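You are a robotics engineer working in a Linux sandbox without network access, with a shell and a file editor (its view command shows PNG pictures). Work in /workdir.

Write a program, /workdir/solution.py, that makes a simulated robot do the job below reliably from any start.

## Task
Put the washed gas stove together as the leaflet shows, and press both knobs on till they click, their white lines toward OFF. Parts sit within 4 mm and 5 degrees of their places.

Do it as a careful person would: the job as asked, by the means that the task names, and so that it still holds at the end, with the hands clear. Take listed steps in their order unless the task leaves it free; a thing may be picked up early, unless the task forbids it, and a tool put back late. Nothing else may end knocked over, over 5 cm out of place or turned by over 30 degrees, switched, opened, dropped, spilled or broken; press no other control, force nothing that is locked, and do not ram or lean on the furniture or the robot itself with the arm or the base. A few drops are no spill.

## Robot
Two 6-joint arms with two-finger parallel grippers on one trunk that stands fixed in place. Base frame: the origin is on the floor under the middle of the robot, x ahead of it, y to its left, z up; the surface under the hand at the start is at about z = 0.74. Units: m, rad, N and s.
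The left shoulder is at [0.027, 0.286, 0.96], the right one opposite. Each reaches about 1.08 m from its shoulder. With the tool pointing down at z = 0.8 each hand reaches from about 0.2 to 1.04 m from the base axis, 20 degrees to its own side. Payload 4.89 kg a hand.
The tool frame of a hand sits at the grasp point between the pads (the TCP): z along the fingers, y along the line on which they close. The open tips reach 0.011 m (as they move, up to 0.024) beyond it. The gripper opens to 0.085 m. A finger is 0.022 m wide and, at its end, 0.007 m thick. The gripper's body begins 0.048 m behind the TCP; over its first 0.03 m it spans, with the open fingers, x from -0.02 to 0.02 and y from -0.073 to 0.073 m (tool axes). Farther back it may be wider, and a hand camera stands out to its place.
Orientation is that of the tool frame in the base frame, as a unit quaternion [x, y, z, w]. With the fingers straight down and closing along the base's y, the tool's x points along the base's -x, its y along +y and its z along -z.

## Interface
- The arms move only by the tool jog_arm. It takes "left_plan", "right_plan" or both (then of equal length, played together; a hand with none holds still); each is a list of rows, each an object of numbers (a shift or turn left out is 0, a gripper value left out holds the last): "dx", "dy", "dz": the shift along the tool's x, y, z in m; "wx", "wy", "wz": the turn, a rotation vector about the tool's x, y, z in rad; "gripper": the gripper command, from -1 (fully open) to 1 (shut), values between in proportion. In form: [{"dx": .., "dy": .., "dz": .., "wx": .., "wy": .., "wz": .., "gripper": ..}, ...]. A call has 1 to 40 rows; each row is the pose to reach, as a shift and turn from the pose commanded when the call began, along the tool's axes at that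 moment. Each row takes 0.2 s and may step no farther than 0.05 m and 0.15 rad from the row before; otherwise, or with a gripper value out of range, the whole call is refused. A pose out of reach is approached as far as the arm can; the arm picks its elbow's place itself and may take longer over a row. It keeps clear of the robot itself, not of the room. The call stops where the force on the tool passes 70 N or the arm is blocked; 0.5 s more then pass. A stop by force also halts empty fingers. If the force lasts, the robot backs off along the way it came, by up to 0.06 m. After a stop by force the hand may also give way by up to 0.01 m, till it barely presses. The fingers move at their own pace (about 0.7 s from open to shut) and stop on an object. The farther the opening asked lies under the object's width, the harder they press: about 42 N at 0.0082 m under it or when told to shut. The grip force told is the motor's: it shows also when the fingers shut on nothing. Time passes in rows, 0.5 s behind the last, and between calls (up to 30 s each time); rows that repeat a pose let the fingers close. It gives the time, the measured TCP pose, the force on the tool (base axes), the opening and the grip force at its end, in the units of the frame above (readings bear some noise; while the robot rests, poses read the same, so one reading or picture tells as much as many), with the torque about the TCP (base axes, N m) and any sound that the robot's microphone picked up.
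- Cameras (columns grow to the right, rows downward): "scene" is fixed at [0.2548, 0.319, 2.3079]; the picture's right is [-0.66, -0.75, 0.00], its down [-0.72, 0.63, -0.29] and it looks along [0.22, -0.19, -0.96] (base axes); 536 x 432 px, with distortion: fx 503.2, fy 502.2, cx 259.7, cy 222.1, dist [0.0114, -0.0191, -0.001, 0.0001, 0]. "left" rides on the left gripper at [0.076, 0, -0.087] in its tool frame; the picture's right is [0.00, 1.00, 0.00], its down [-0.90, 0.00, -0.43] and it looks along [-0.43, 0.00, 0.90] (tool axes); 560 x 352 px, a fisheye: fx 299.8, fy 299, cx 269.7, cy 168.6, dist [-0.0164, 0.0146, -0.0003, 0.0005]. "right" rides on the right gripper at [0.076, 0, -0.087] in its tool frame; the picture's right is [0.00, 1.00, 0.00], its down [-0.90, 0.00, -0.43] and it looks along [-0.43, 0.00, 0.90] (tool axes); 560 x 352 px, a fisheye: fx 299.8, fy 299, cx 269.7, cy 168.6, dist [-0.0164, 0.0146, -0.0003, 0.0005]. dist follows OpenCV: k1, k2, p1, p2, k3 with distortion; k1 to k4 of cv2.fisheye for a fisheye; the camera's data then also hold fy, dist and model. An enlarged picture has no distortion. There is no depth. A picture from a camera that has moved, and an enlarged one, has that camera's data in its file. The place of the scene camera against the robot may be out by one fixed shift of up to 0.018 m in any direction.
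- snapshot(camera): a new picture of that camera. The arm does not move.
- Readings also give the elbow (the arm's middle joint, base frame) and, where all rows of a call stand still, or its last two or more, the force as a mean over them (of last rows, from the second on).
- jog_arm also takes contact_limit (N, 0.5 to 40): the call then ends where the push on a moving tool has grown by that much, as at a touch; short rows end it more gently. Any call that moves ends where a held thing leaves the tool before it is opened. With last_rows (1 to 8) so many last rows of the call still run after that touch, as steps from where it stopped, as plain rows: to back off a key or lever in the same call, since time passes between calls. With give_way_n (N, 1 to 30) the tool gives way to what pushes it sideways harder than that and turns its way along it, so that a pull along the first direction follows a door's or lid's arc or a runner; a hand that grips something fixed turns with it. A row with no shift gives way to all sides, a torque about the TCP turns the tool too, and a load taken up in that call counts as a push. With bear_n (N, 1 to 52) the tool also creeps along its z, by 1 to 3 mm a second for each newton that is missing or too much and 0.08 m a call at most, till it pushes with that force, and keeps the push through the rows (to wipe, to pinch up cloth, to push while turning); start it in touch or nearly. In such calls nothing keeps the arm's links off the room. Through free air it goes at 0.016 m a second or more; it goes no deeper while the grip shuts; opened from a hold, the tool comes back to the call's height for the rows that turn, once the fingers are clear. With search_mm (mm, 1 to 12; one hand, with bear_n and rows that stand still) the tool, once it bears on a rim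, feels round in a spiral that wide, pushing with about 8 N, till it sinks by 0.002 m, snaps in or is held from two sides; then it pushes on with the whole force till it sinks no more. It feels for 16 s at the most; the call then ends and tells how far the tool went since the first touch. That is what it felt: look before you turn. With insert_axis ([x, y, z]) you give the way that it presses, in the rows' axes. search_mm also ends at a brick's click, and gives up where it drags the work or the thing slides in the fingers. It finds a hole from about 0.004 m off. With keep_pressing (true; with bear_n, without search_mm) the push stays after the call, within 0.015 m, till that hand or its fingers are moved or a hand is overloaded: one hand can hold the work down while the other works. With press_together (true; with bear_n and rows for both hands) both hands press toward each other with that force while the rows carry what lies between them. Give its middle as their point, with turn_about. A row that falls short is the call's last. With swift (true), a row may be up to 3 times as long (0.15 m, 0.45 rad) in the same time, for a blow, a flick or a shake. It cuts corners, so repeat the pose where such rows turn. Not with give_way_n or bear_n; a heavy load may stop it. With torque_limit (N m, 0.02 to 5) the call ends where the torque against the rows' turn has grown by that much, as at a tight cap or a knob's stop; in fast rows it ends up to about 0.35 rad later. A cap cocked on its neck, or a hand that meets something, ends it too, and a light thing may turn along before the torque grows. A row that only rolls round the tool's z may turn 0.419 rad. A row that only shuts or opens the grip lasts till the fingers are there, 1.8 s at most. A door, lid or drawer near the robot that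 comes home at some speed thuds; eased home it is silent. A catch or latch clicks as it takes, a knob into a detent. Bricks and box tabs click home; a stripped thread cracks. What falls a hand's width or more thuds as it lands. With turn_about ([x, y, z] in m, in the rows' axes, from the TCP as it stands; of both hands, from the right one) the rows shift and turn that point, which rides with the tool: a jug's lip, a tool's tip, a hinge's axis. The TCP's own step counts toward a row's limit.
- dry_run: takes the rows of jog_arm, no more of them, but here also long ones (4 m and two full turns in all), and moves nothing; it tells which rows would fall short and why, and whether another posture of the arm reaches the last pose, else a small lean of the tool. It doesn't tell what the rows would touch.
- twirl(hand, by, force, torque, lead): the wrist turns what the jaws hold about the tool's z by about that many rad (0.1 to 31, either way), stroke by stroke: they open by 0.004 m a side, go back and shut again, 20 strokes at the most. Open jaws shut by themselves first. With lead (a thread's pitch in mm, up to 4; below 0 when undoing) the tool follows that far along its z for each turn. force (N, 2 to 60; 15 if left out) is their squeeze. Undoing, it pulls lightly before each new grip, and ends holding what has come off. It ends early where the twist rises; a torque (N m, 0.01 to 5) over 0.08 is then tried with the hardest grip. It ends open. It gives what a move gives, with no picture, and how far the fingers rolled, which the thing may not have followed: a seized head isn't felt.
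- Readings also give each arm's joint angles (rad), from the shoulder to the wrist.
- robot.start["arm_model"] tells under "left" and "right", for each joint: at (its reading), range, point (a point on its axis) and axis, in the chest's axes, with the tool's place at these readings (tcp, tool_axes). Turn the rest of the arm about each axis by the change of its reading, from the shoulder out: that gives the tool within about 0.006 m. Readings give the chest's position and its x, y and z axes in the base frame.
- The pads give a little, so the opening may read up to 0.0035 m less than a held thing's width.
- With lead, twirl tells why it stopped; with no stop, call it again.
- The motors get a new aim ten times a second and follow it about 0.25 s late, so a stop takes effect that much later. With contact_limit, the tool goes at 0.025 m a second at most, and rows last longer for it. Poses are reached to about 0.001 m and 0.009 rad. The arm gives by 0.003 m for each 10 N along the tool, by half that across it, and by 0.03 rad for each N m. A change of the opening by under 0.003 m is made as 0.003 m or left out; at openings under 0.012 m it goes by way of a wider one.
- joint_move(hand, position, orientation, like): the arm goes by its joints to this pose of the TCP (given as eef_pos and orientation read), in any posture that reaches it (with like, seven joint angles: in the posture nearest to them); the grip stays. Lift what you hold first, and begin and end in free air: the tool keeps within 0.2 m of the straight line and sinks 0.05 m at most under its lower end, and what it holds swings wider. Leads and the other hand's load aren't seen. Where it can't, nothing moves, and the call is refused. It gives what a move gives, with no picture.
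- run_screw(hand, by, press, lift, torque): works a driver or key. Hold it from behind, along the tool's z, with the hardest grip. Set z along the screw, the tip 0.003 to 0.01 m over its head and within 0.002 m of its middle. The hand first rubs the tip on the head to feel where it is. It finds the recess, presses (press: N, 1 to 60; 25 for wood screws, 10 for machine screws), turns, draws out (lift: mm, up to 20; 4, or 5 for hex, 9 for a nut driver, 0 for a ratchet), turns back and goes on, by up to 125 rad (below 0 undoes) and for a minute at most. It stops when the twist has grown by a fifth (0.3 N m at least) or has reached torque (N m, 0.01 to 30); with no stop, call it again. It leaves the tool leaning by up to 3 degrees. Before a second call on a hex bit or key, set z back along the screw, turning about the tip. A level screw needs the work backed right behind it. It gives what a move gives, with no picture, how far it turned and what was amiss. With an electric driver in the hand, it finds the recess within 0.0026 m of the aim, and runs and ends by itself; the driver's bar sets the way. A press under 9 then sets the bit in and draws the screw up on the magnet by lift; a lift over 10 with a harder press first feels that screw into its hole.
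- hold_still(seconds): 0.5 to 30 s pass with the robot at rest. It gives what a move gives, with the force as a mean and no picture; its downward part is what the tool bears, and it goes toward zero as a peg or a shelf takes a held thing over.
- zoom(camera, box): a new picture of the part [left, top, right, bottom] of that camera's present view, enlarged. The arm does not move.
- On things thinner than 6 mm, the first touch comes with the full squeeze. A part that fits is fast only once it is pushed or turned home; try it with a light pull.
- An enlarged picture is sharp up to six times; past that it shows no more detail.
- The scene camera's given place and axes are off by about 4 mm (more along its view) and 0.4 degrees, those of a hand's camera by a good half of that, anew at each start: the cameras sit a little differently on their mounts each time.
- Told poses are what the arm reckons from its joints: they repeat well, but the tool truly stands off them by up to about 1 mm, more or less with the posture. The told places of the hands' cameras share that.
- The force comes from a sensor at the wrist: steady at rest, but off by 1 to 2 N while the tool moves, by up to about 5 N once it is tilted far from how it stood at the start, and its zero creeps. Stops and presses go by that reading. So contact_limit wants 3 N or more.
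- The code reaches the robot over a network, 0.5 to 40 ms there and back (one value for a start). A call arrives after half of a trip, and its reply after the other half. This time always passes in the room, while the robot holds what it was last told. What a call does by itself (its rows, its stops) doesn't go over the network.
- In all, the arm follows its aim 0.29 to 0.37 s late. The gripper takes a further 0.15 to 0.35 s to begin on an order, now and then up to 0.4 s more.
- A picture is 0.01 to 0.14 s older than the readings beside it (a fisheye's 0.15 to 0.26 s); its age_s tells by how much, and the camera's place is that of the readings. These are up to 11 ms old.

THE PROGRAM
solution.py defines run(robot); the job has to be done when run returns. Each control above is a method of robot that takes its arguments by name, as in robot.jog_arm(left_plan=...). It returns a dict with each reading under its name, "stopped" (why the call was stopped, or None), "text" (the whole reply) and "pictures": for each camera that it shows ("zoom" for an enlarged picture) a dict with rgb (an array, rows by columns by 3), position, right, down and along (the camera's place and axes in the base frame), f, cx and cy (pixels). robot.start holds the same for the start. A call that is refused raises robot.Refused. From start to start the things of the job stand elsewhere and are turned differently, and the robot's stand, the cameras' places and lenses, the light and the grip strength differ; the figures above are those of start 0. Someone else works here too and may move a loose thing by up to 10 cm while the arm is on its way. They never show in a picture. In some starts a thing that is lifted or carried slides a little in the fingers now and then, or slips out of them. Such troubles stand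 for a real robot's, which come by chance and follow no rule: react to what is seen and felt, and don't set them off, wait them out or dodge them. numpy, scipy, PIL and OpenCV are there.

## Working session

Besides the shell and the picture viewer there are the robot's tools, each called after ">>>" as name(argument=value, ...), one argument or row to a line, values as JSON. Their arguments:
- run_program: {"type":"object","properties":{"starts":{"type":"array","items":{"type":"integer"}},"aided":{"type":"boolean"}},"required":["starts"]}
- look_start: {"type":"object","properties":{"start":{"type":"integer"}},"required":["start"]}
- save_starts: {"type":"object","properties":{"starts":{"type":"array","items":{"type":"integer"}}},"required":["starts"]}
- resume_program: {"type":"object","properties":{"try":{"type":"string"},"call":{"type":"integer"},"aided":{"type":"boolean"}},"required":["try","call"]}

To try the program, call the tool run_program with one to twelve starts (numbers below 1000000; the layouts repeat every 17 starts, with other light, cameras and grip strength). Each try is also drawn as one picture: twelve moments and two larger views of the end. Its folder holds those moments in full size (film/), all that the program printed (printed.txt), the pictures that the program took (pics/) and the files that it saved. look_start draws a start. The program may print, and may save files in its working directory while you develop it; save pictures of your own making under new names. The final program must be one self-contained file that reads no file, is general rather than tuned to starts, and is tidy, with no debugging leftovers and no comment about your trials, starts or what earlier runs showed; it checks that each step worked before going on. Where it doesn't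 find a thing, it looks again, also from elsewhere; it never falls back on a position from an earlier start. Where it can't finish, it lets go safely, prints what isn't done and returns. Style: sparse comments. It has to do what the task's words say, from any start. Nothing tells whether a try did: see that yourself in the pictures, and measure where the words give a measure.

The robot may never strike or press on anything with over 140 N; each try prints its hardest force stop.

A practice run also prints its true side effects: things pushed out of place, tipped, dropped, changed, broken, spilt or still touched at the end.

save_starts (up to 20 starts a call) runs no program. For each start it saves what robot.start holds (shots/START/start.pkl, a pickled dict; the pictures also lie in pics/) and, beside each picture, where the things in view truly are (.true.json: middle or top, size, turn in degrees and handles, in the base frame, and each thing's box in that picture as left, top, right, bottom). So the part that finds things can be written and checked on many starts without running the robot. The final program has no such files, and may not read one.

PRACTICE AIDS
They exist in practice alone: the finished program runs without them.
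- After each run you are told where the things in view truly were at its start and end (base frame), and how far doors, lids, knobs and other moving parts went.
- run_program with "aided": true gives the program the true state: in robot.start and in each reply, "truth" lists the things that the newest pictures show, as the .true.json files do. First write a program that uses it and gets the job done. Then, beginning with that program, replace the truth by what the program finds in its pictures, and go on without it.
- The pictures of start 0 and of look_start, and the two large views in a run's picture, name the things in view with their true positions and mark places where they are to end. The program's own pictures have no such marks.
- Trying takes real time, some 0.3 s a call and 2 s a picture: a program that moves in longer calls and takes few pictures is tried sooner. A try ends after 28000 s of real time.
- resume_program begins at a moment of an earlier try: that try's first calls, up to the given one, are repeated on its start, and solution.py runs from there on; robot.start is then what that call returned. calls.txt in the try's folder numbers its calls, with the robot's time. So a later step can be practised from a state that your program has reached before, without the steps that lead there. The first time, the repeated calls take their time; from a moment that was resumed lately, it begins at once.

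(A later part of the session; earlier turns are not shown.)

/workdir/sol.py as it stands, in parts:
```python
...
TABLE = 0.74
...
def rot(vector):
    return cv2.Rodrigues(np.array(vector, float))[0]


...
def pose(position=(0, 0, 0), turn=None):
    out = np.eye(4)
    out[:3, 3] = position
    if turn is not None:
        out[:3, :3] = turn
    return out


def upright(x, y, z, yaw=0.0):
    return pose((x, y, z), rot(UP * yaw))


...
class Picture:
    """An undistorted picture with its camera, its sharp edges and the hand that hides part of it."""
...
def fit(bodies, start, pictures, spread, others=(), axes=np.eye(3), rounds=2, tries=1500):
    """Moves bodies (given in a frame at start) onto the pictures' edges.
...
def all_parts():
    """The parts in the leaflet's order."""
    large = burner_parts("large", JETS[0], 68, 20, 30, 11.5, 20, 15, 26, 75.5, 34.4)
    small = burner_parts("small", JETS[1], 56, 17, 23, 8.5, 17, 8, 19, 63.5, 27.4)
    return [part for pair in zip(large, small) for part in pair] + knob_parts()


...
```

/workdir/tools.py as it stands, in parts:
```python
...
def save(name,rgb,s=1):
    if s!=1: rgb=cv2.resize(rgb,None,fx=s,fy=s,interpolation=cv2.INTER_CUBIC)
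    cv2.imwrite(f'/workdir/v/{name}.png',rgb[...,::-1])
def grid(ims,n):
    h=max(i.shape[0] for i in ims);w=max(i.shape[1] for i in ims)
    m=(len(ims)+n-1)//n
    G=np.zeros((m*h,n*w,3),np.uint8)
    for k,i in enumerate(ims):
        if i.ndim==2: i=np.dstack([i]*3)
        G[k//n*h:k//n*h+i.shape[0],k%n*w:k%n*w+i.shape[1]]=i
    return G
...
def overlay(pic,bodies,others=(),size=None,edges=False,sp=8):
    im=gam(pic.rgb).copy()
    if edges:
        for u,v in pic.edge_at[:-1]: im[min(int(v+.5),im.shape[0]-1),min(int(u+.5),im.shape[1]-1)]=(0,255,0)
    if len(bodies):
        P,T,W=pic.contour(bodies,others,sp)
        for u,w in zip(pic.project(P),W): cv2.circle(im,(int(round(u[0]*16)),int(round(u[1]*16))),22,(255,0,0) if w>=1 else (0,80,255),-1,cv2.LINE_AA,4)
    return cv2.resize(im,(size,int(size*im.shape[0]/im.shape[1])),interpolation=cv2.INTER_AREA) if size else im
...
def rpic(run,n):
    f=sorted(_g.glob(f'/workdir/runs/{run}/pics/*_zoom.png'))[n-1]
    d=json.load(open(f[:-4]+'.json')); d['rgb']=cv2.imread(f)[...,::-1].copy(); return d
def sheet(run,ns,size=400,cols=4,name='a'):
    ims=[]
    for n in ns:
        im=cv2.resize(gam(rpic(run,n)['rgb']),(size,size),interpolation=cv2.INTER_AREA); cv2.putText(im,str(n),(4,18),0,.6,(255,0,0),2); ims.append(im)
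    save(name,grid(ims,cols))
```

```bash
cd /workdir && cat runs/010_start1/log.txt | cut -c1-220
```

```text
[34 p19 46s] begin ['(-0.2 1.8 4.6)', '(2.5 -0.8 -5.0)'] stove (732.3 -69.2) (-176.6) leaf (1093.9 -56.7) wall -0.800 missing [] cpu 40
[44 p20 92s] PICK large drip pan left cost 0.7/0.0 roll (3.3 -21.1) w 2.3 fit 0.58 err(-0.9 -1.7 0.0) tilt 0.0/0 off (-0.1 -0.2 0.2)
[46 p21 99s]   seat 0.81 n56 (1.4 1.8 0.0) view (0.2 0.2 37.8)
[48 p22 101s]   load 0.75 n524 shift (-0.9 1.8 0.7) turn (-1.5 0.3 -0.0) err(-0.4 -0.5 0.6) tilt 1.6/2
[53 p22 107s]   feel False (-0.3 0.0 0.8) [ 0.4 -0.4  0.9]
[53 p22 107s]   inserted (-0.3 -0.0 0.9)
[56 p23 111s]   check 0.74 n674 (-0.8 0.2 0.8) (0.1 0.1 -0.0) err(-0.8 -0.2 0.8) tilt 0.1/0
[66 p24 129s] PICK small drip pan right cost 0.3/0.0 roll (-3.9 5.4) w 3.6 fit 0.66 err(0.6 1.7 0.0) tilt 0.0/0 off (-0.1 -0.2 0.1)
[68 p25 135s]   seat 0.84 n418 (1.3 -0.1 0.0) view (-4.3 69.7 38.1)
[70 p26 137s]   load 0.74 n515 shift (0.8 -2.2 0.3) turn (1.4 -0.2 -0.0) err(-0.3 -0.6 0.3) tilt 1.8/2
[73 p26 142s]   feel False (0.0 -0.6 0.4) [ 0.6  0.6 -0.2]
[73 p26 142s]   inserted (0.1 -0.6 0.3)
[76 p27 145s]   check 0.64 n652 (0.1 -0.8 0.6) (-0.3 -0.1 -0.0) err(-0.5 -1.2 0.6) tilt 0.3/0
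[84 p28 162s] PICK large burner base left cost 2.3/1.6 roll (-3.6 2.6) w 59.5 fit 0.91 err(-0.4 -0.3 0.0) tilt 0.0/0 off (-0.5 -0.1 -0.5)
[86 p29 170s]   seat 0.59 n501 (2.0 1.6 0.0) view (22.0 -11.4 34.0)
[88 p30 172s]   load 0.78 n687 shift (0.4 0.4 -0.8) turn (0.1 -0.1 -0.0) err(0.1 -0.5 1.0) tilt 0.1/0
[93 p30 179s]   feel True (0.0 -0.1 2.1) [ 0.2 -0.8  0.6]
[93 p30 179s]   inserted (0.1 -0.2 0.6)
[96 p31 182s]   check 0.91 n638 (-0.6 0.2 0.7) (0.1 0.1 0.0) err(-0.9 -0.4 0.7) tilt 0.2/0
[104 p32 201s] PICK small burner base right cost 0.4/0.0 roll (6.0 -0.1) w 44.7 fit 0.90 err(-0.1 0.2 0.0) tilt 0.0/0 off (-0.1 0.4 0.3)
[106 p33 207s]   seat 0.88 n439 (1.2 -0.4 0.0) view (23.7 7.9 34.0)
[108 p34 210s]   load 0.87 n587 shift (0.1 0.3 -0.2) turn (0.3 0.1 0.0) err(0.2 -0.7 0.6) tilt 0.1/0
[110 p34 213s]   feel True (-0.1 0.1 1.9) [ 0.1 -0.1  0.1]
[110 p34 213s]   inserted (0.1 0.1 0.4)
[113 p35 216s]   check 0.90 n537 (-0.1 -0.7 0.6) (-0.4 0.2 -0.0) err(0.2 -1.2 0.6) tilt 0.4/0
[123 p36 235s] PICK large flame ring left cost 2.1/1.6 roll (4.9 2.6) w 60.1 fit 0.82 err(-0.3 -0.9 0.0) tilt 0.0/0 off (-0.2 0.2 -0.0)
[125 p37 241s]   seat 0.74 n599 (1.6 1.8 0.0) view (22.4 -11.1 57.3)
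[127 p38 243s]   load 0.89 n534 shift (-0.2 0.3 -0.5) turn (-0.2 0.1 0.0) err(-0.2 -0.3 0.3) tilt 0.1/0
[132 p38 249s]   feel True (-0.2 -0.1 2.2) [ 0.3 -0.8  0.7]
[132 p38 249s]   inserted (-0.2 -0.1 0.7)
[135 p39 253s]   check 0.88 n572 (-0.2 0.3 0.7) (0.2 0.2 0.0) err(-0.9 -0.1 0.7) tilt 0.3/0
[142 p40 269s] PICK small flame ring right cost 0.6/0.0 roll (-5.5 -0.1) w 45.5 fit 0.88 err(-0.9 -0.3 0.0) tilt 0.0/0 off (0.4 -0.0 0.9)
[144 p41 276s]   seat 0.79 n439 (1.1 -0.5 0.0) view (47.4 15.9 26.9)
[146 p42 278s]   load 0.88 n445 shift (0.0 0.1 -1.2) turn (0.6 0.5 -0.0) err(-0.3 -0.6 0.8) tilt 0.7/0
[151 p42 284s]   feel True (0.0 -0.1 2.3) [0.  0.3 0. ]
[151 p42 284s]   inserted (0.1 -0.1 0.8)
[154 p43 288s]   check 0.92 n458 (0.2 -0.8 0.4) (-0.3 0.2 0.0) err(-0.6 -0.6 0.4) tilt 0.4/0
[158 p44 297s] !! pick_up Setback the large burner cap is not where it was lastfit 0.45
[164 p46 305s]   cands standing ['lcap 0.81 (837.7 452.9 748.0) t0'] cpu 49
[164 p46 305s] FOUND large burner cap (837.7 452.9 748.0) tilt 0 err(-0.3 -0.1 0.0) tilt 0.0/0
[167 p47 310s] !! pick_up Setback the large burner cap is not where it was lastfit 0.43
[173 p49 319s]   cands standing ['lcap 0.81 (837.6 452.5 748.0) t0'] cpu 50
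[173 p49 319s] FOUND large burner cap (837.6 452.5 748.0) tilt 0 err(-0.4 -0.5 0.0) tilt 0.0/0
[176 p50 324s] !! pick_up Setback the large burner cap is not where it was lastfit 0.44
[182 p52 332s]   cands standing ['lcap 0.81 (837.8 452.6 748.0) t0'] cpu 52
[182 p52 332s] FOUND large burner cap (837.8 452.6 748.0) tilt 0 err(-0.2 -0.4 0.0) tilt 0.0/0
[192 p53 348s] PICK large burner cap left cost 2.4/1.6 roll (29.0 2.6) w 51.5 fit 0.48 err(-0.5 0.1 0.0) tilt 0.0/0 off (0.5 -0.1 0.5)
[194 p54 355s]   seat 0.77 n507 (2.1 1.6 0.0) view (0.2 0.1 56.6)
[196 p55 358s]   load 0.61 n220 shift (1.0 0.3 2.0) turn (-0.2 0.8 0.1) err(-0.8 -0.3 0.8) tilt 0.8/0
[201 p55 364s]   feel True (-0.2 -0.1 2.3) [ 0.6 -0.9  0.3]
[201 p55 364s]   inserted (-0.0 -0.2 0.9)
[204 p56 367s]   check 0.77 n267 (-0.2 -0.1 1.0) (-0.1 -0.4 0.0) err(-0.6 0.4 1.0) tilt 0.5/0
[212 p57 388s] PICK small burner cap right cost 0.5/0.0 roll (-43.7 -0.1) w 37.2 fit 0.67 err(0.2 -0.4 0.0) tilt 0.0/0 off (-0.3 0.1 0.2)
[214 p58 392s]   seat 0.81 n378 (1.5 -1.1 0.0) view (23.6 7.9 26.7)
[216 p59 395s]   load 0.72 n203 shift (0.0 0.2 -1.4) turn (0.0 -0.8 -0.0) err(-0.7 -0.0 0.9) tilt 0.7/0
[221 p59 401s]   feel True (0.3 0.6 4.5) [-0.2  0.1  0.3]
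[221 p59 401s]   inserted (0.2 0.6 3.0)
[224 p60 405s]   check 0.80 n191 (0.4 -0.1 0.9) (-0.1 -0.0 -0.0) err(-0.1 -0.5 0.9) tilt 0.1/0
[232 p61 422s] PICK large pan support left cost 2.4/1.6 roll (-47.2 19.0) w 4.7 fit 0.87 err(-0.7 0.1 -0.7) tilt 0.0/0 dyaw -0.5 off (0.2 -0.7 -0.9)
[234 p62 428s]   seat 0.67 n554 (1.7 2.5 0.0) view (-46.4 -52.4 65.8)
[236 p63 432s]   load 0.88 n486 shift (-0.1 -0.3 -0.6) turn (0.0 0.2 -0.1) err(-0.1 0.6 1.0) tilt 0.4/0 dyaw -0.7
[241 p63 438s]   feel True (-0.2 0.4 2.3) [ 0.6 -0.7 -1.6]
[241 p63 438s]   inserted (-0.2 0.5 0.7)
[244 p64 442s]   check 0.84 n612 (-0.2 0.5 0.3) (-0.0 -0.1 0.3) err(-0.8 -0.0 -0.4) tilt 0.1/0 dyaw -0.2
[252 p65 460s] PICK small pan support right cost 1.4/0.0 roll (25.5 -28.4) w 4.7 fit 0.84 err(-0.4 0.1 -0.7) tilt 0.0/0 dyaw 0.0 off (0.2 -0.3 0.3)
[254 p66 468s]   seat 0.64 n568 (1.9 -1.0 0.0) view (0.1 -0.2 35.8)
[256 p67 469s]   load 0.84 n554 shift (-0.8 -0.3 1.8) turn (0.3 -2.7 -0.0) err(-0.5 -0.9 0.2) tilt 2.9/3 dyaw 0.4
[259 p67 474s]   feel True (-0.1 -0.5 2.1) [-0.3  0.8 -2.5]
[259 p67 474s]   inserted (-0.0 -0.5 0.6)
[262 p68 478s]   check 0.83 n567 (0.9 -0.9 0.3) (-0.3 -0.1 -0.1) err(0.8 -1.0 -0.4) tilt 0.3/0 dyaw 0.4
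[272 p69 495s] PICK first knob right cost 1.3/0.0 roll (24.9 -66.7) w 9.9 fit 0.78 err(0.5 0.5 -1.0) tilt 0.0/0 dyaw 0.3 off (-0.4 -0.3 0.4)
[275 p70 503s]   seat 0.77 n368 (2.4 -0.8 0.0) view (-1.3 24.9 35.8)
[277 p71 506s]   load 0.70 n341 shift (0.3 -0.8 1.4) turn (0.1 0.8 0.8) err(0.0 -0.2 -0.0) tilt 1.0/0 dyaw 0.1
[281 p71 512s]   feel True (0.1 -0.3 3.6) [-0.6  0.7  0.4]
[281 p71 512s]   inserted (0.1 -0.5 2.1)
[284 p71 518s] SOUND heard snap
[284 p71 518s]   press True [-9. -3. 37.]
[287 p72 523s]   check 0.80 n386 (0.3 -0.3 0.3) (-0.6 -0.4 0.2) err(0.2 -0.5 -0.7) tilt 0.8/0 dyaw -0.3
[297 p73 544s] PICK second knob left cost 1.3/0.0 roll (-47.0 68.5) w 9.9 fit 0.74 err(-0.1 -0.2 -1.0) tilt 0.0/0 dyaw 0.5 off (-0.3 -0.1 0.7)
[298 p73 549s] STOP stopped in row 24 (left hand): the held thing left the tool; the commanded pose is now the measured one [array([0.786, 0.225, 0.879])]
[298 p73 549s] SOUND heard thud
[298 p73 549s] !! sight_seat Setback the second knob slipped out of the fingers lastfit 0.74
[304 p75 558s]   cands standing ['sknob 0.79 (774.9 259.8 754.0) t0'] cpu 62
[304 p75 558s] FOUND second knob (774.9 259.8 754.0) tilt 0 err(-1.1 -0.2 0.0) tilt 0.0/0 dyaw 0.0
[314 p76 573s] PICK second knob left cost 0.8/0.0 roll (20.6 68.5) w 9.9 fit 0.81 err(-0.6 -0.2 -1.0) tilt 0.0/0 dyaw 0.4 off (0.4 0.2 -0.2)
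[316 p77 578s]   seat 0.68 n387 (0.1 0.4 0.0) view (1.4 -25.0 36.0)
[318 p78 581s]   load 0.72 n359 shift (-0.2 0.6 -0.4) turn (-0.2 0.4 0.0) err(-0.1 0.2 0.3) tilt 0.4/0 dyaw 0.3
[320 p78 585s]   feel True (0.4 -0.4 3.2) [-0.5 -0.7  1.1]
[320 p78 585s]   inserted (0.4 -0.3 1.7)
[323 p78 591s] SOUND heard snap
[323 p78 591s]   press True [-12.   4.  38.]
[326 p79 596s]   check 0.79 n413 (0.2 0.1 0.5) (0.3 -0.2 -0.1) err(0.7 0.1 -0.5) tilt 0.4/0 dyaw 0.3
[327 p79 602s] END cpu 63
```

```bash
cd /workdir && cat runs/010_start5/log.txt | cut -c1-260
```

```text
[34 p19 48s] begin ['(0.5 -3.2 0.6)', '(1.9 1.3 -1.0)'] stove (771.9 73.3) (6.4) leaf (1150.2 12.1) wall -0.747 missing [] cpu 39
[42 p20 92s] PICK large drip pan left cost 0.4/0.0 roll (-6.0 0.1) w 4.0 fit 0.58 err(1.8 -1.5 0.0) tilt 0.0/0 off (-1.1 0.5 0.4)
[44 p21 98s]   seat 0.70 n395 (0.8 -1.3 0.0) view (73.9 -11.3 37.9)
[46 p22 100s]   load 0.74 n531 shift (-0.2 2.5 0.1) turn (-1.5 0.2 -0.0) err(0.4 0.5 1.0) tilt 1.8/2
[51 p22 107s]   feel True (0.3 0.2 1.1) [-0.3  0.8  2.4]
[51 p22 107s]   inserted (0.4 0.2 1.2)
[54 p23 110s]   check 0.66 n693 (0.2 0.5 1.0) (0.2 0.1 -0.0) err(0.2 0.3 1.0) tilt 0.2/0
[65 p24 129s] PICK small drip pan right cost 1.1/0.0 roll (4.7 77.0) w 2.9 fit 0.65 err(-0.5 1.9 0.0) tilt 0.0/0 off (0.3 -0.1 0.1)
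[66 p24 131s] STOP stopped in row 8 (right hand): the held thing left the tool; the commanded pose is now the measured one [array([ 0.665, -0.346,  0.865])]
[66 p24 131s] !! sight_seat Setback the small drip pan slipped out of the fingers lastfit 0.65
[72 p26 140s]   cands standing ['span 0.66 (677.1 -300.8 748.0) t0'] cpu 42
[72 p26 140s] FOUND small drip pan (677.1 -300.8 748.0) tilt 0 err(0.1 1.2 0.0) tilt 0.0/0
[79 p27 152s] PICK small drip pan right cost 1.1/0.0 roll (3.8 77.0) w 2.9 fit 0.62 err(0.2 2.2 0.0) tilt 0.0/0 off (0.3 -0.1 0.1)
[81 p28 159s]   seat 0.89 n388 (1.7 -1.9 0.0) view (44.3 -60.3 38.1)
[83 p29 161s]   load 0.77 n531 shift (-0.4 -2.0 0.5) turn (1.3 0.2 0.0) err(-0.9 0.2 0.6) tilt 1.3/1
[88 p29 168s]   feel False (-0.2 -0.4 0.5) [-0.4  0.1 -0.2]
[88 p29 168s]   inserted (-0.3 -0.2 0.1)
[91 p30 171s]   check 0.76 n671 (0.0 -0.1 0.1) (-0.0 0.1 0.0) err(-0.5 0.2 0.1) tilt 0.1/0
[102 p31 193s] PICK large burner base left cost 0.7/0.0 roll (1.6 5.0) w 58.7 fit 0.76 err(0.3 0.3 0.0) tilt 0.0/0 off (0.3 -0.1 0.7)
[103 p31 194s] STOP stopped in row 6 (left hand): the held thing left the tool; the commanded pose is now the measured one [array([0.739, 0.68 , 0.845])]
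[103 p31 194s] !! sight_seat Setback the large burner base slipped out of the fingers lastfit 0.76
[109 p33 203s]   cands standing ['lbase 0.64 (737.6 680.0 753.0) t0'] cpu 44
[109 p33 203s] FOUND large burner base (737.6 680.0 753.0) tilt 0 err(-0.4 0.0 0.0) tilt 0.0/0
[119 p34 219s] PICK large burner base left cost 0.7/0.0 roll (1.6 5.0) w 58.3 fit 0.67 err(0.5 0.4 0.0) tilt 0.0/0 off (0.0 0.3 0.4)
[121 p35 226s]   seat 0.54 n490 (1.4 -0.6 0.0) view (23.0 -10.1 34.1)
[123 p36 229s]   load 0.81 n627 shift (0.2 0.4 -1.2) turn (-0.2 0.1 -0.2) err(0.4 -0.2 1.0) tilt 0.1/0
[128 p36 235s]   feel True (0.1 -0.4 2.4) [-0.2 -0.5  1.1]
[128 p36 235s]   inserted (0.1 -0.4 0.9)
[131 p37 239s]   check 0.87 n623 (-0.3 -0.0 1.1) (0.2 0.2 0.0) err(0.3 0.5 1.1) tilt 0.3/0
[142 p38 260s] PICK small burner base right cost 3.5/2.4 roll (42.2 3.2) w 45.7 fit 0.85 err(-0.2 0.7 0.0) tilt 0.0/0 off (-0.1 0.3 -0.4)
[144 p39 267s]   seat 0.86 n371 (1.3 -1.8 0.0) view (0.3 -0.4 34.4)
[146 p40 269s]   load 0.79 n601 shift (-0.1 0.5 -0.2) turn (-0.0 0.1 0.1) err(-0.8 0.3 -0.1) tilt 0.3/0
[151 p40 275s]   feel False (-0.1 -0.8 1.3) [0.5 1.4 0.3]
[151 p40 275s]   inserted (-0.2 -0.7 -0.2)
[154 p41 279s]   check 0.88 n607 (-0.5 -0.7 0.3) (0.1 0.1 -0.0) err(-1.5 0.7 0.3) tilt 0.1/0
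[161 p42 296s] PICK large flame ring left cost 0.6/0.0 roll (3.7 5.0) w 58.3 fit 0.83 err(-0.0 0.4 0.0) tilt 0.0/0 off (-0.2 0.2 0.4)
[163 p43 302s]   seat 0.57 n511 (1.3 -0.8 0.0) view (45.5 -19.9 27.2)
[165 p44 305s]   load 0.85 n534 shift (0.2 0.0 -1.3) turn (0.1 0.2 0.0) err(0.4 0.3 1.3) tilt 0.4/0
[167 p44 308s]   feel True (0.1 0.2 2.4) [0.2 0.3 1.1]
[167 p44 308s]   inserted (-0.0 0.2 0.9)
[170 p45 311s]   check 0.87 n591 (-0.3 0.6 0.9) (0.2 0.2 0.0) err(0.2 -0.1 0.9) tilt 0.3/0
[177 p46 328s] PICK small flame ring right cost 3.2/2.4 roll (0.9 3.2) w 45.7 fit 0.89 err(-1.7 1.1 0.0) tilt 0.0/0 off (0.7 0.1 -0.0)
[179 p47 335s]   seat 0.86 n564 (1.0 -2.3 0.0) view (23.3 9.0 27.1)
[181 p48 337s]   load 0.87 n436 shift (-0.6 0.9 0.2) turn (0.0 0.0 -0.0) err(-1.5 1.2 -0.1) tilt 0.3/0
[186 p48 344s]   feel True (0.1 0.3 1.6) [-0.2  1.   0.2]
[186 p48 344s]   inserted (0.0 0.3 0.1)
[189 p49 347s]   check 0.87 n381 (0.5 0.2 0.1) (0.1 0.2 0.0) err(-0.7 1.0 0.1) tilt 0.2/0
[197 p50 365s] PICK large burner cap left cost 0.5/0.0 roll (-2.3 5.0) w 51.8 fit 0.48 err(0.9 0.0 0.0) tilt 0.0/0 off (-0.3 0.2 -0.3)
[198 p50 366s] STOP stopped in row 6 (left hand): the held thing left the tool; the commanded pose is now the measured one [array([0.595, 0.55 , 0.844])]
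[198 p50 366s] !! sight_seat Setback the large burner cap slipped out of the fingers lastfit 0.48
[204 p52 375s]   cands standing ['lcap 0.81 (589.3 512.3 748.0) t0'] cpu 50
[204 p52 375s] FOUND large burner cap (589.3 512.3 748.0) tilt 0 err(-0.7 0.3 0.0) tilt 0.0/0
[211 p53 387s] PICK large burner cap left cost 0.5/0.0 roll (-5.7 5.0) w 51.8 fit 0.49 err(-0.3 0.1 0.0) tilt 0.0/0 off (0.0 -0.2 0.2)
[213 p54 394s]   seat 0.70 n488 (1.2 -0.6 0.0) view (46.1 -20.0 26.8)
[215 p55 397s]   load 0.71 n259 shift (-0.1 -0.5 -1.4) turn (-0.0 -0.3 -0.0) err(0.3 -0.4 1.6) tilt 0.6/0
[220 p55 403s]   feel True (-0.1 0.1 4.6) [ 0.  -0.4  1.4]
[220 p55 403s]   inserted (-0.1 0.2 3.1)
[223 p56 406s]   check 0.77 n259 (-0.2 0.6 1.3) (0.0 -0.2 0.0) err(0.1 0.1 1.3) tilt 0.2/0
[233 p57 426s] PICK small burner cap right cost 2.9/2.4 roll (-6.3 3.2) w 37.4 fit 0.60 err(-1.0 0.4 0.0) tilt 0.0/0 off (-0.7 0.3 0.1)
[234 p57 428s] STOP stopped in row 7 (right hand): the held thing left the tool; the commanded pose is now the measured one [array([ 0.89 , -0.151,  0.849])]
[234 p57 428s] !! sight_seat Setback the small burner cap slipped out of the fingers lastfit 0.60
[240 p59 437s]   cands standing ['scap 0.77 (908.5 -196.8 748.0) t0'] cpu 51
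[240 p59 437s] FOUND small burner cap (908.5 -196.8 748.0) tilt 0 err(-2.5 1.2 0.0) tilt 0.0/180
[243 p60 441s] !! pick_up Setback the small burner cap is not where it was lastfit 0.43
[249 p62 449s]   cands standing ['scap 0.74 (908.4 -197.3 748.0) t0'] cpu 53
[249 p62 449s] FOUND small burner cap (908.4 -197.3 748.0) tilt 0 err(-2.6 0.7 0.0) tilt 0.0/180
[252 p63 454s] !! pick_up Setback the small burner cap is not where it was lastfit 0.42
[258 p65 463s]   cands standing ['scap 0.78 (908.6 -197.4 748.0) t0'] cpu 55
[258 p65 463s] FOUND small burner cap (908.6 -197.4 748.0) tilt 0 err(-2.4 0.6 0.0) tilt 0.0/180
[261 p66 468s] !! pick_up Setback the small burner cap is not where it was lastfit 0.43
[267 p68 476s]   cands standing ['scap 0.74 (908.5 -197.4 748.0) t0'] cpu 56
[267 p68 476s] FOUND small burner cap (908.5 -197.4 748.0) tilt 0 err(-2.5 0.6 0.0) tilt 0.0/180
[270 p69 482s] !! pick_up Setback the small burner cap is not where it was lastfit 0.40
[276 p71 490s]   cands standing ['scap 0.75 (908.4 -197.2 748.0) t0'] cpu 58
[276 p71 490s] FOUND small burner cap (908.4 -197.2 748.0) tilt 0 err(-2.6 0.8 0.0) tilt 0.0/180
[279 p72 495s] !! pick_up Setback the small burner cap is not where it was lastfit 0.40
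[285 p74 503s]   cands standing ['scap 0.74 (908.8 -197.4 748.0) t0'] cpu 59
[285 p74 503s] FOUND small burner cap (908.8 -197.4 748.0) tilt 0 err(-2.2 0.6 0.0) tilt 0.0/180
[288 p75 509s] !! pick_up Setback the small burner cap is not where it was lastfit 0.42
[294 p77 517s]   cands standing ['scap 0.77 (908.8 -197.6 748.0) t0'] cpu 61
[294 p77 517s] FOUND small burner cap (908.8 -197.6 748.0) tilt 0 err(-2.2 0.4 0.0) tilt 0.0/180
[297 p78 522s] !! pick_up Setback the small burner cap is not where it was lastfit 0.40
[303 p80 531s]   cands standing ['scap 0.76 (908.9 -197.5 748.0) t0'] cpu 62
[303 p80 531s] FOUND small burner cap (908.9 -197.5 748.0) tilt 0 err(-2.1 0.5 0.0) tilt 0.0/180
[306 p81 536s] !! pick_up Setback the small burner cap is not where it was lastfit 0.42
[307 p81 540s] END cpu 63
```

```bash
cd /workdir && python3 -c "
from tools import *
sheet('010_start5',[50,53,57,58,59,60,55,56])
" && ls runs/010_start5 runs/010_start5/pics | head -20
```

```text
runs/010_start5:
calls.txt
film
film.png
log.txt
pics
printed.txt
solution.py

runs/010_start5/pics:
000_left.json
000_left.png
000_right.json
000_right.png
000_scene.json
000_scene.png
005_zoom.json
005_zoom.png
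009_zoom.json
009_zoom.png
```

View /workdir/v/a.png

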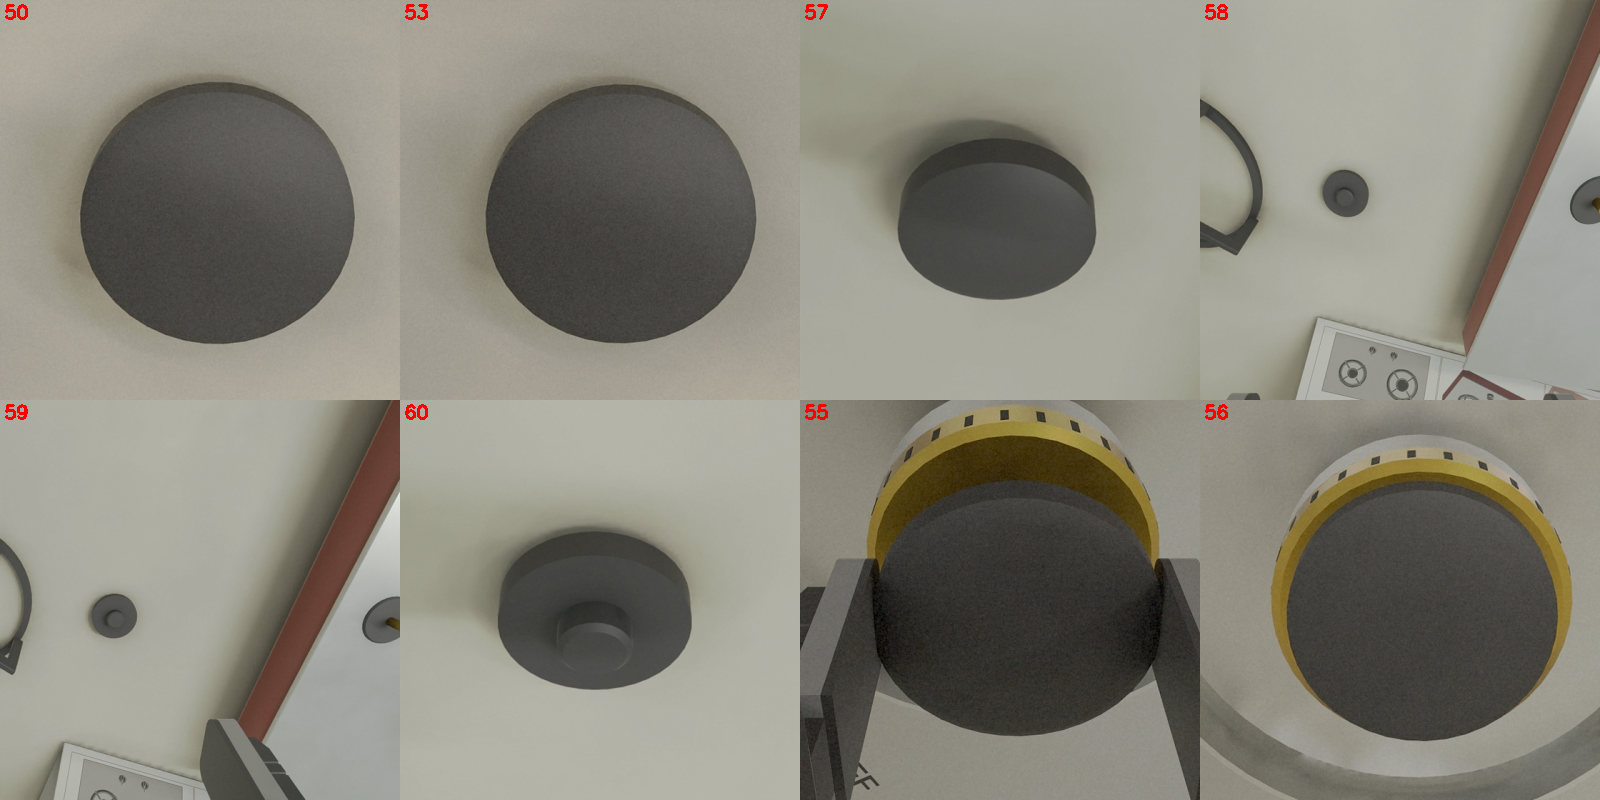

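```bash
cd /workdir && cat t10.py; cat > t11.py <<'E'
from tools import *
from sol import *
parts={p.name:p for p in all_parts()}
def P(run,n,err=(0,0,0)):
    d=rpic(run,n); return Picture(d)
ims=[]
for run,n,name,xy,flip in [('010_start5',50,'large',(0.596,0.549),0),('010_start5',57,'small',(0.9,-0.152),0),('010_start5',60,'small',(0.911,-0.198),1),('010_start1',44,'large',(0.838,0.453),0),('010_start1',57,'small',(0.67,-0.272),0)]:
    pic=P(run,n); sh=parts[name+' burner cap'].shape
    f=upright(*xy,TABLE) if not flip else pose((*xy,TABLE+0.016),rot((np.pi,0,0)))
    m=fit([(sh,pose())],f,[pic],(4,4,3,0,0,0))
    print(n,m.score,(m.pose[:3,3]-f[:3,3])*1000,pic.rgb.shape)
    ims.append(overlay(pic,[(sh,m.pose)],edges=True,size=640))
save('a',grid(ims,3))
E
python3 t11.py
```

```text
from tools import *
from sol import *
# spindle model variants on close pictures
run='009_start0'
st=upright(0.667,0.026,TABLE,-87*DEG)
for h,r,ch,top in [(4,17,1,18),(2,17,0.7,18),(2,17,1,18),(2,16.5,0.7,18),(2,17,0.7,17),(2,17,0.7,19),(3,17,1,18),(2,17.5,0.7,18)]:
    S=Shape([(0,0),(r,0),(r,h-ch),(r-ch,h),(3,h),(3,top-1),(2,top),(0,top)]); out=[]
    for n,x,e in [(96,53,(1.4,1.8,.7)),(100,-53,(2.3,-1.4,-2.8))]:
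        d=rpic(run,n); ax=np.array([d['right'],d['down'],d['along']]); Rt=ax.T@np.array([[0,1,0],[-.902,0,-.431],[-.431,0,.902]])
        p=Picture(d,Rt@np.array(e)*MM); F=st@pose(np.array([x,-111,68])*MM)
        m=fit([(S,pose())],F,[p],(3,3,0,0,0,0)); m2=fit([(S,pose())],m.pose,[p],(2,2,3,0,0,0)); out+=[round(m.score,2),round(m2.score,2),np.round((m2.pose-F)[:3,3]*1000,1)]
    print(h,r,ch,top,*out)
for n,x,e,sh in [(56,-117.5,(2.3,-1.4,-2.8),[(pan_shape(68,20),68),(cap_shape(26,14.5),102),(ring_shape(30,15),91)]),(60,117.5,(1.4,1.8,.7),[(pan_shape(56,17),68),(cap_shape(19,7.5),102),(ring_shape(23,8),91)])]:
    d=rpic(run,n); ax=np.array([d['right'],d['down'],d['along']]); Rt=ax.T@np.array([[0,1,0],[-.902,0,-.431],[-.431,0,.902]])
    p=Picture(d,Rt@np.array(e)*MM); B=[(s,st@pose(np.array([x,18,z])*MM)) for s,z in sh]
    for k,(s,F) in enumerate(B):
        m=fit([(s,pose())],F,[p],(3,3,0.7,0,0,0),B[:k]+B[k+1:]); print(n,k,round(m.score,2),int(m.count),np.round((m.pose-F)[:3,3]*1000,1))
50 0.790736556514517 [-1.60991827  3.86653583  1.93740217] (560, 560, 3)
57 0.7449842014756706 [ 0.53538962 -0.50281242  0.97800171] (560, 560, 3)
60 0.732331664306679 [0.78389648 0.05941188 0.65861626] (560, 560, 3)
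44 0.7606323180907714 [-2.3606313  -1.06489626  5.71138053] (560, 560, 3)
57 0.8084833782450688 [ 2.38669392 -0.75476312 -3.85846612] (560, 560, 3)
```

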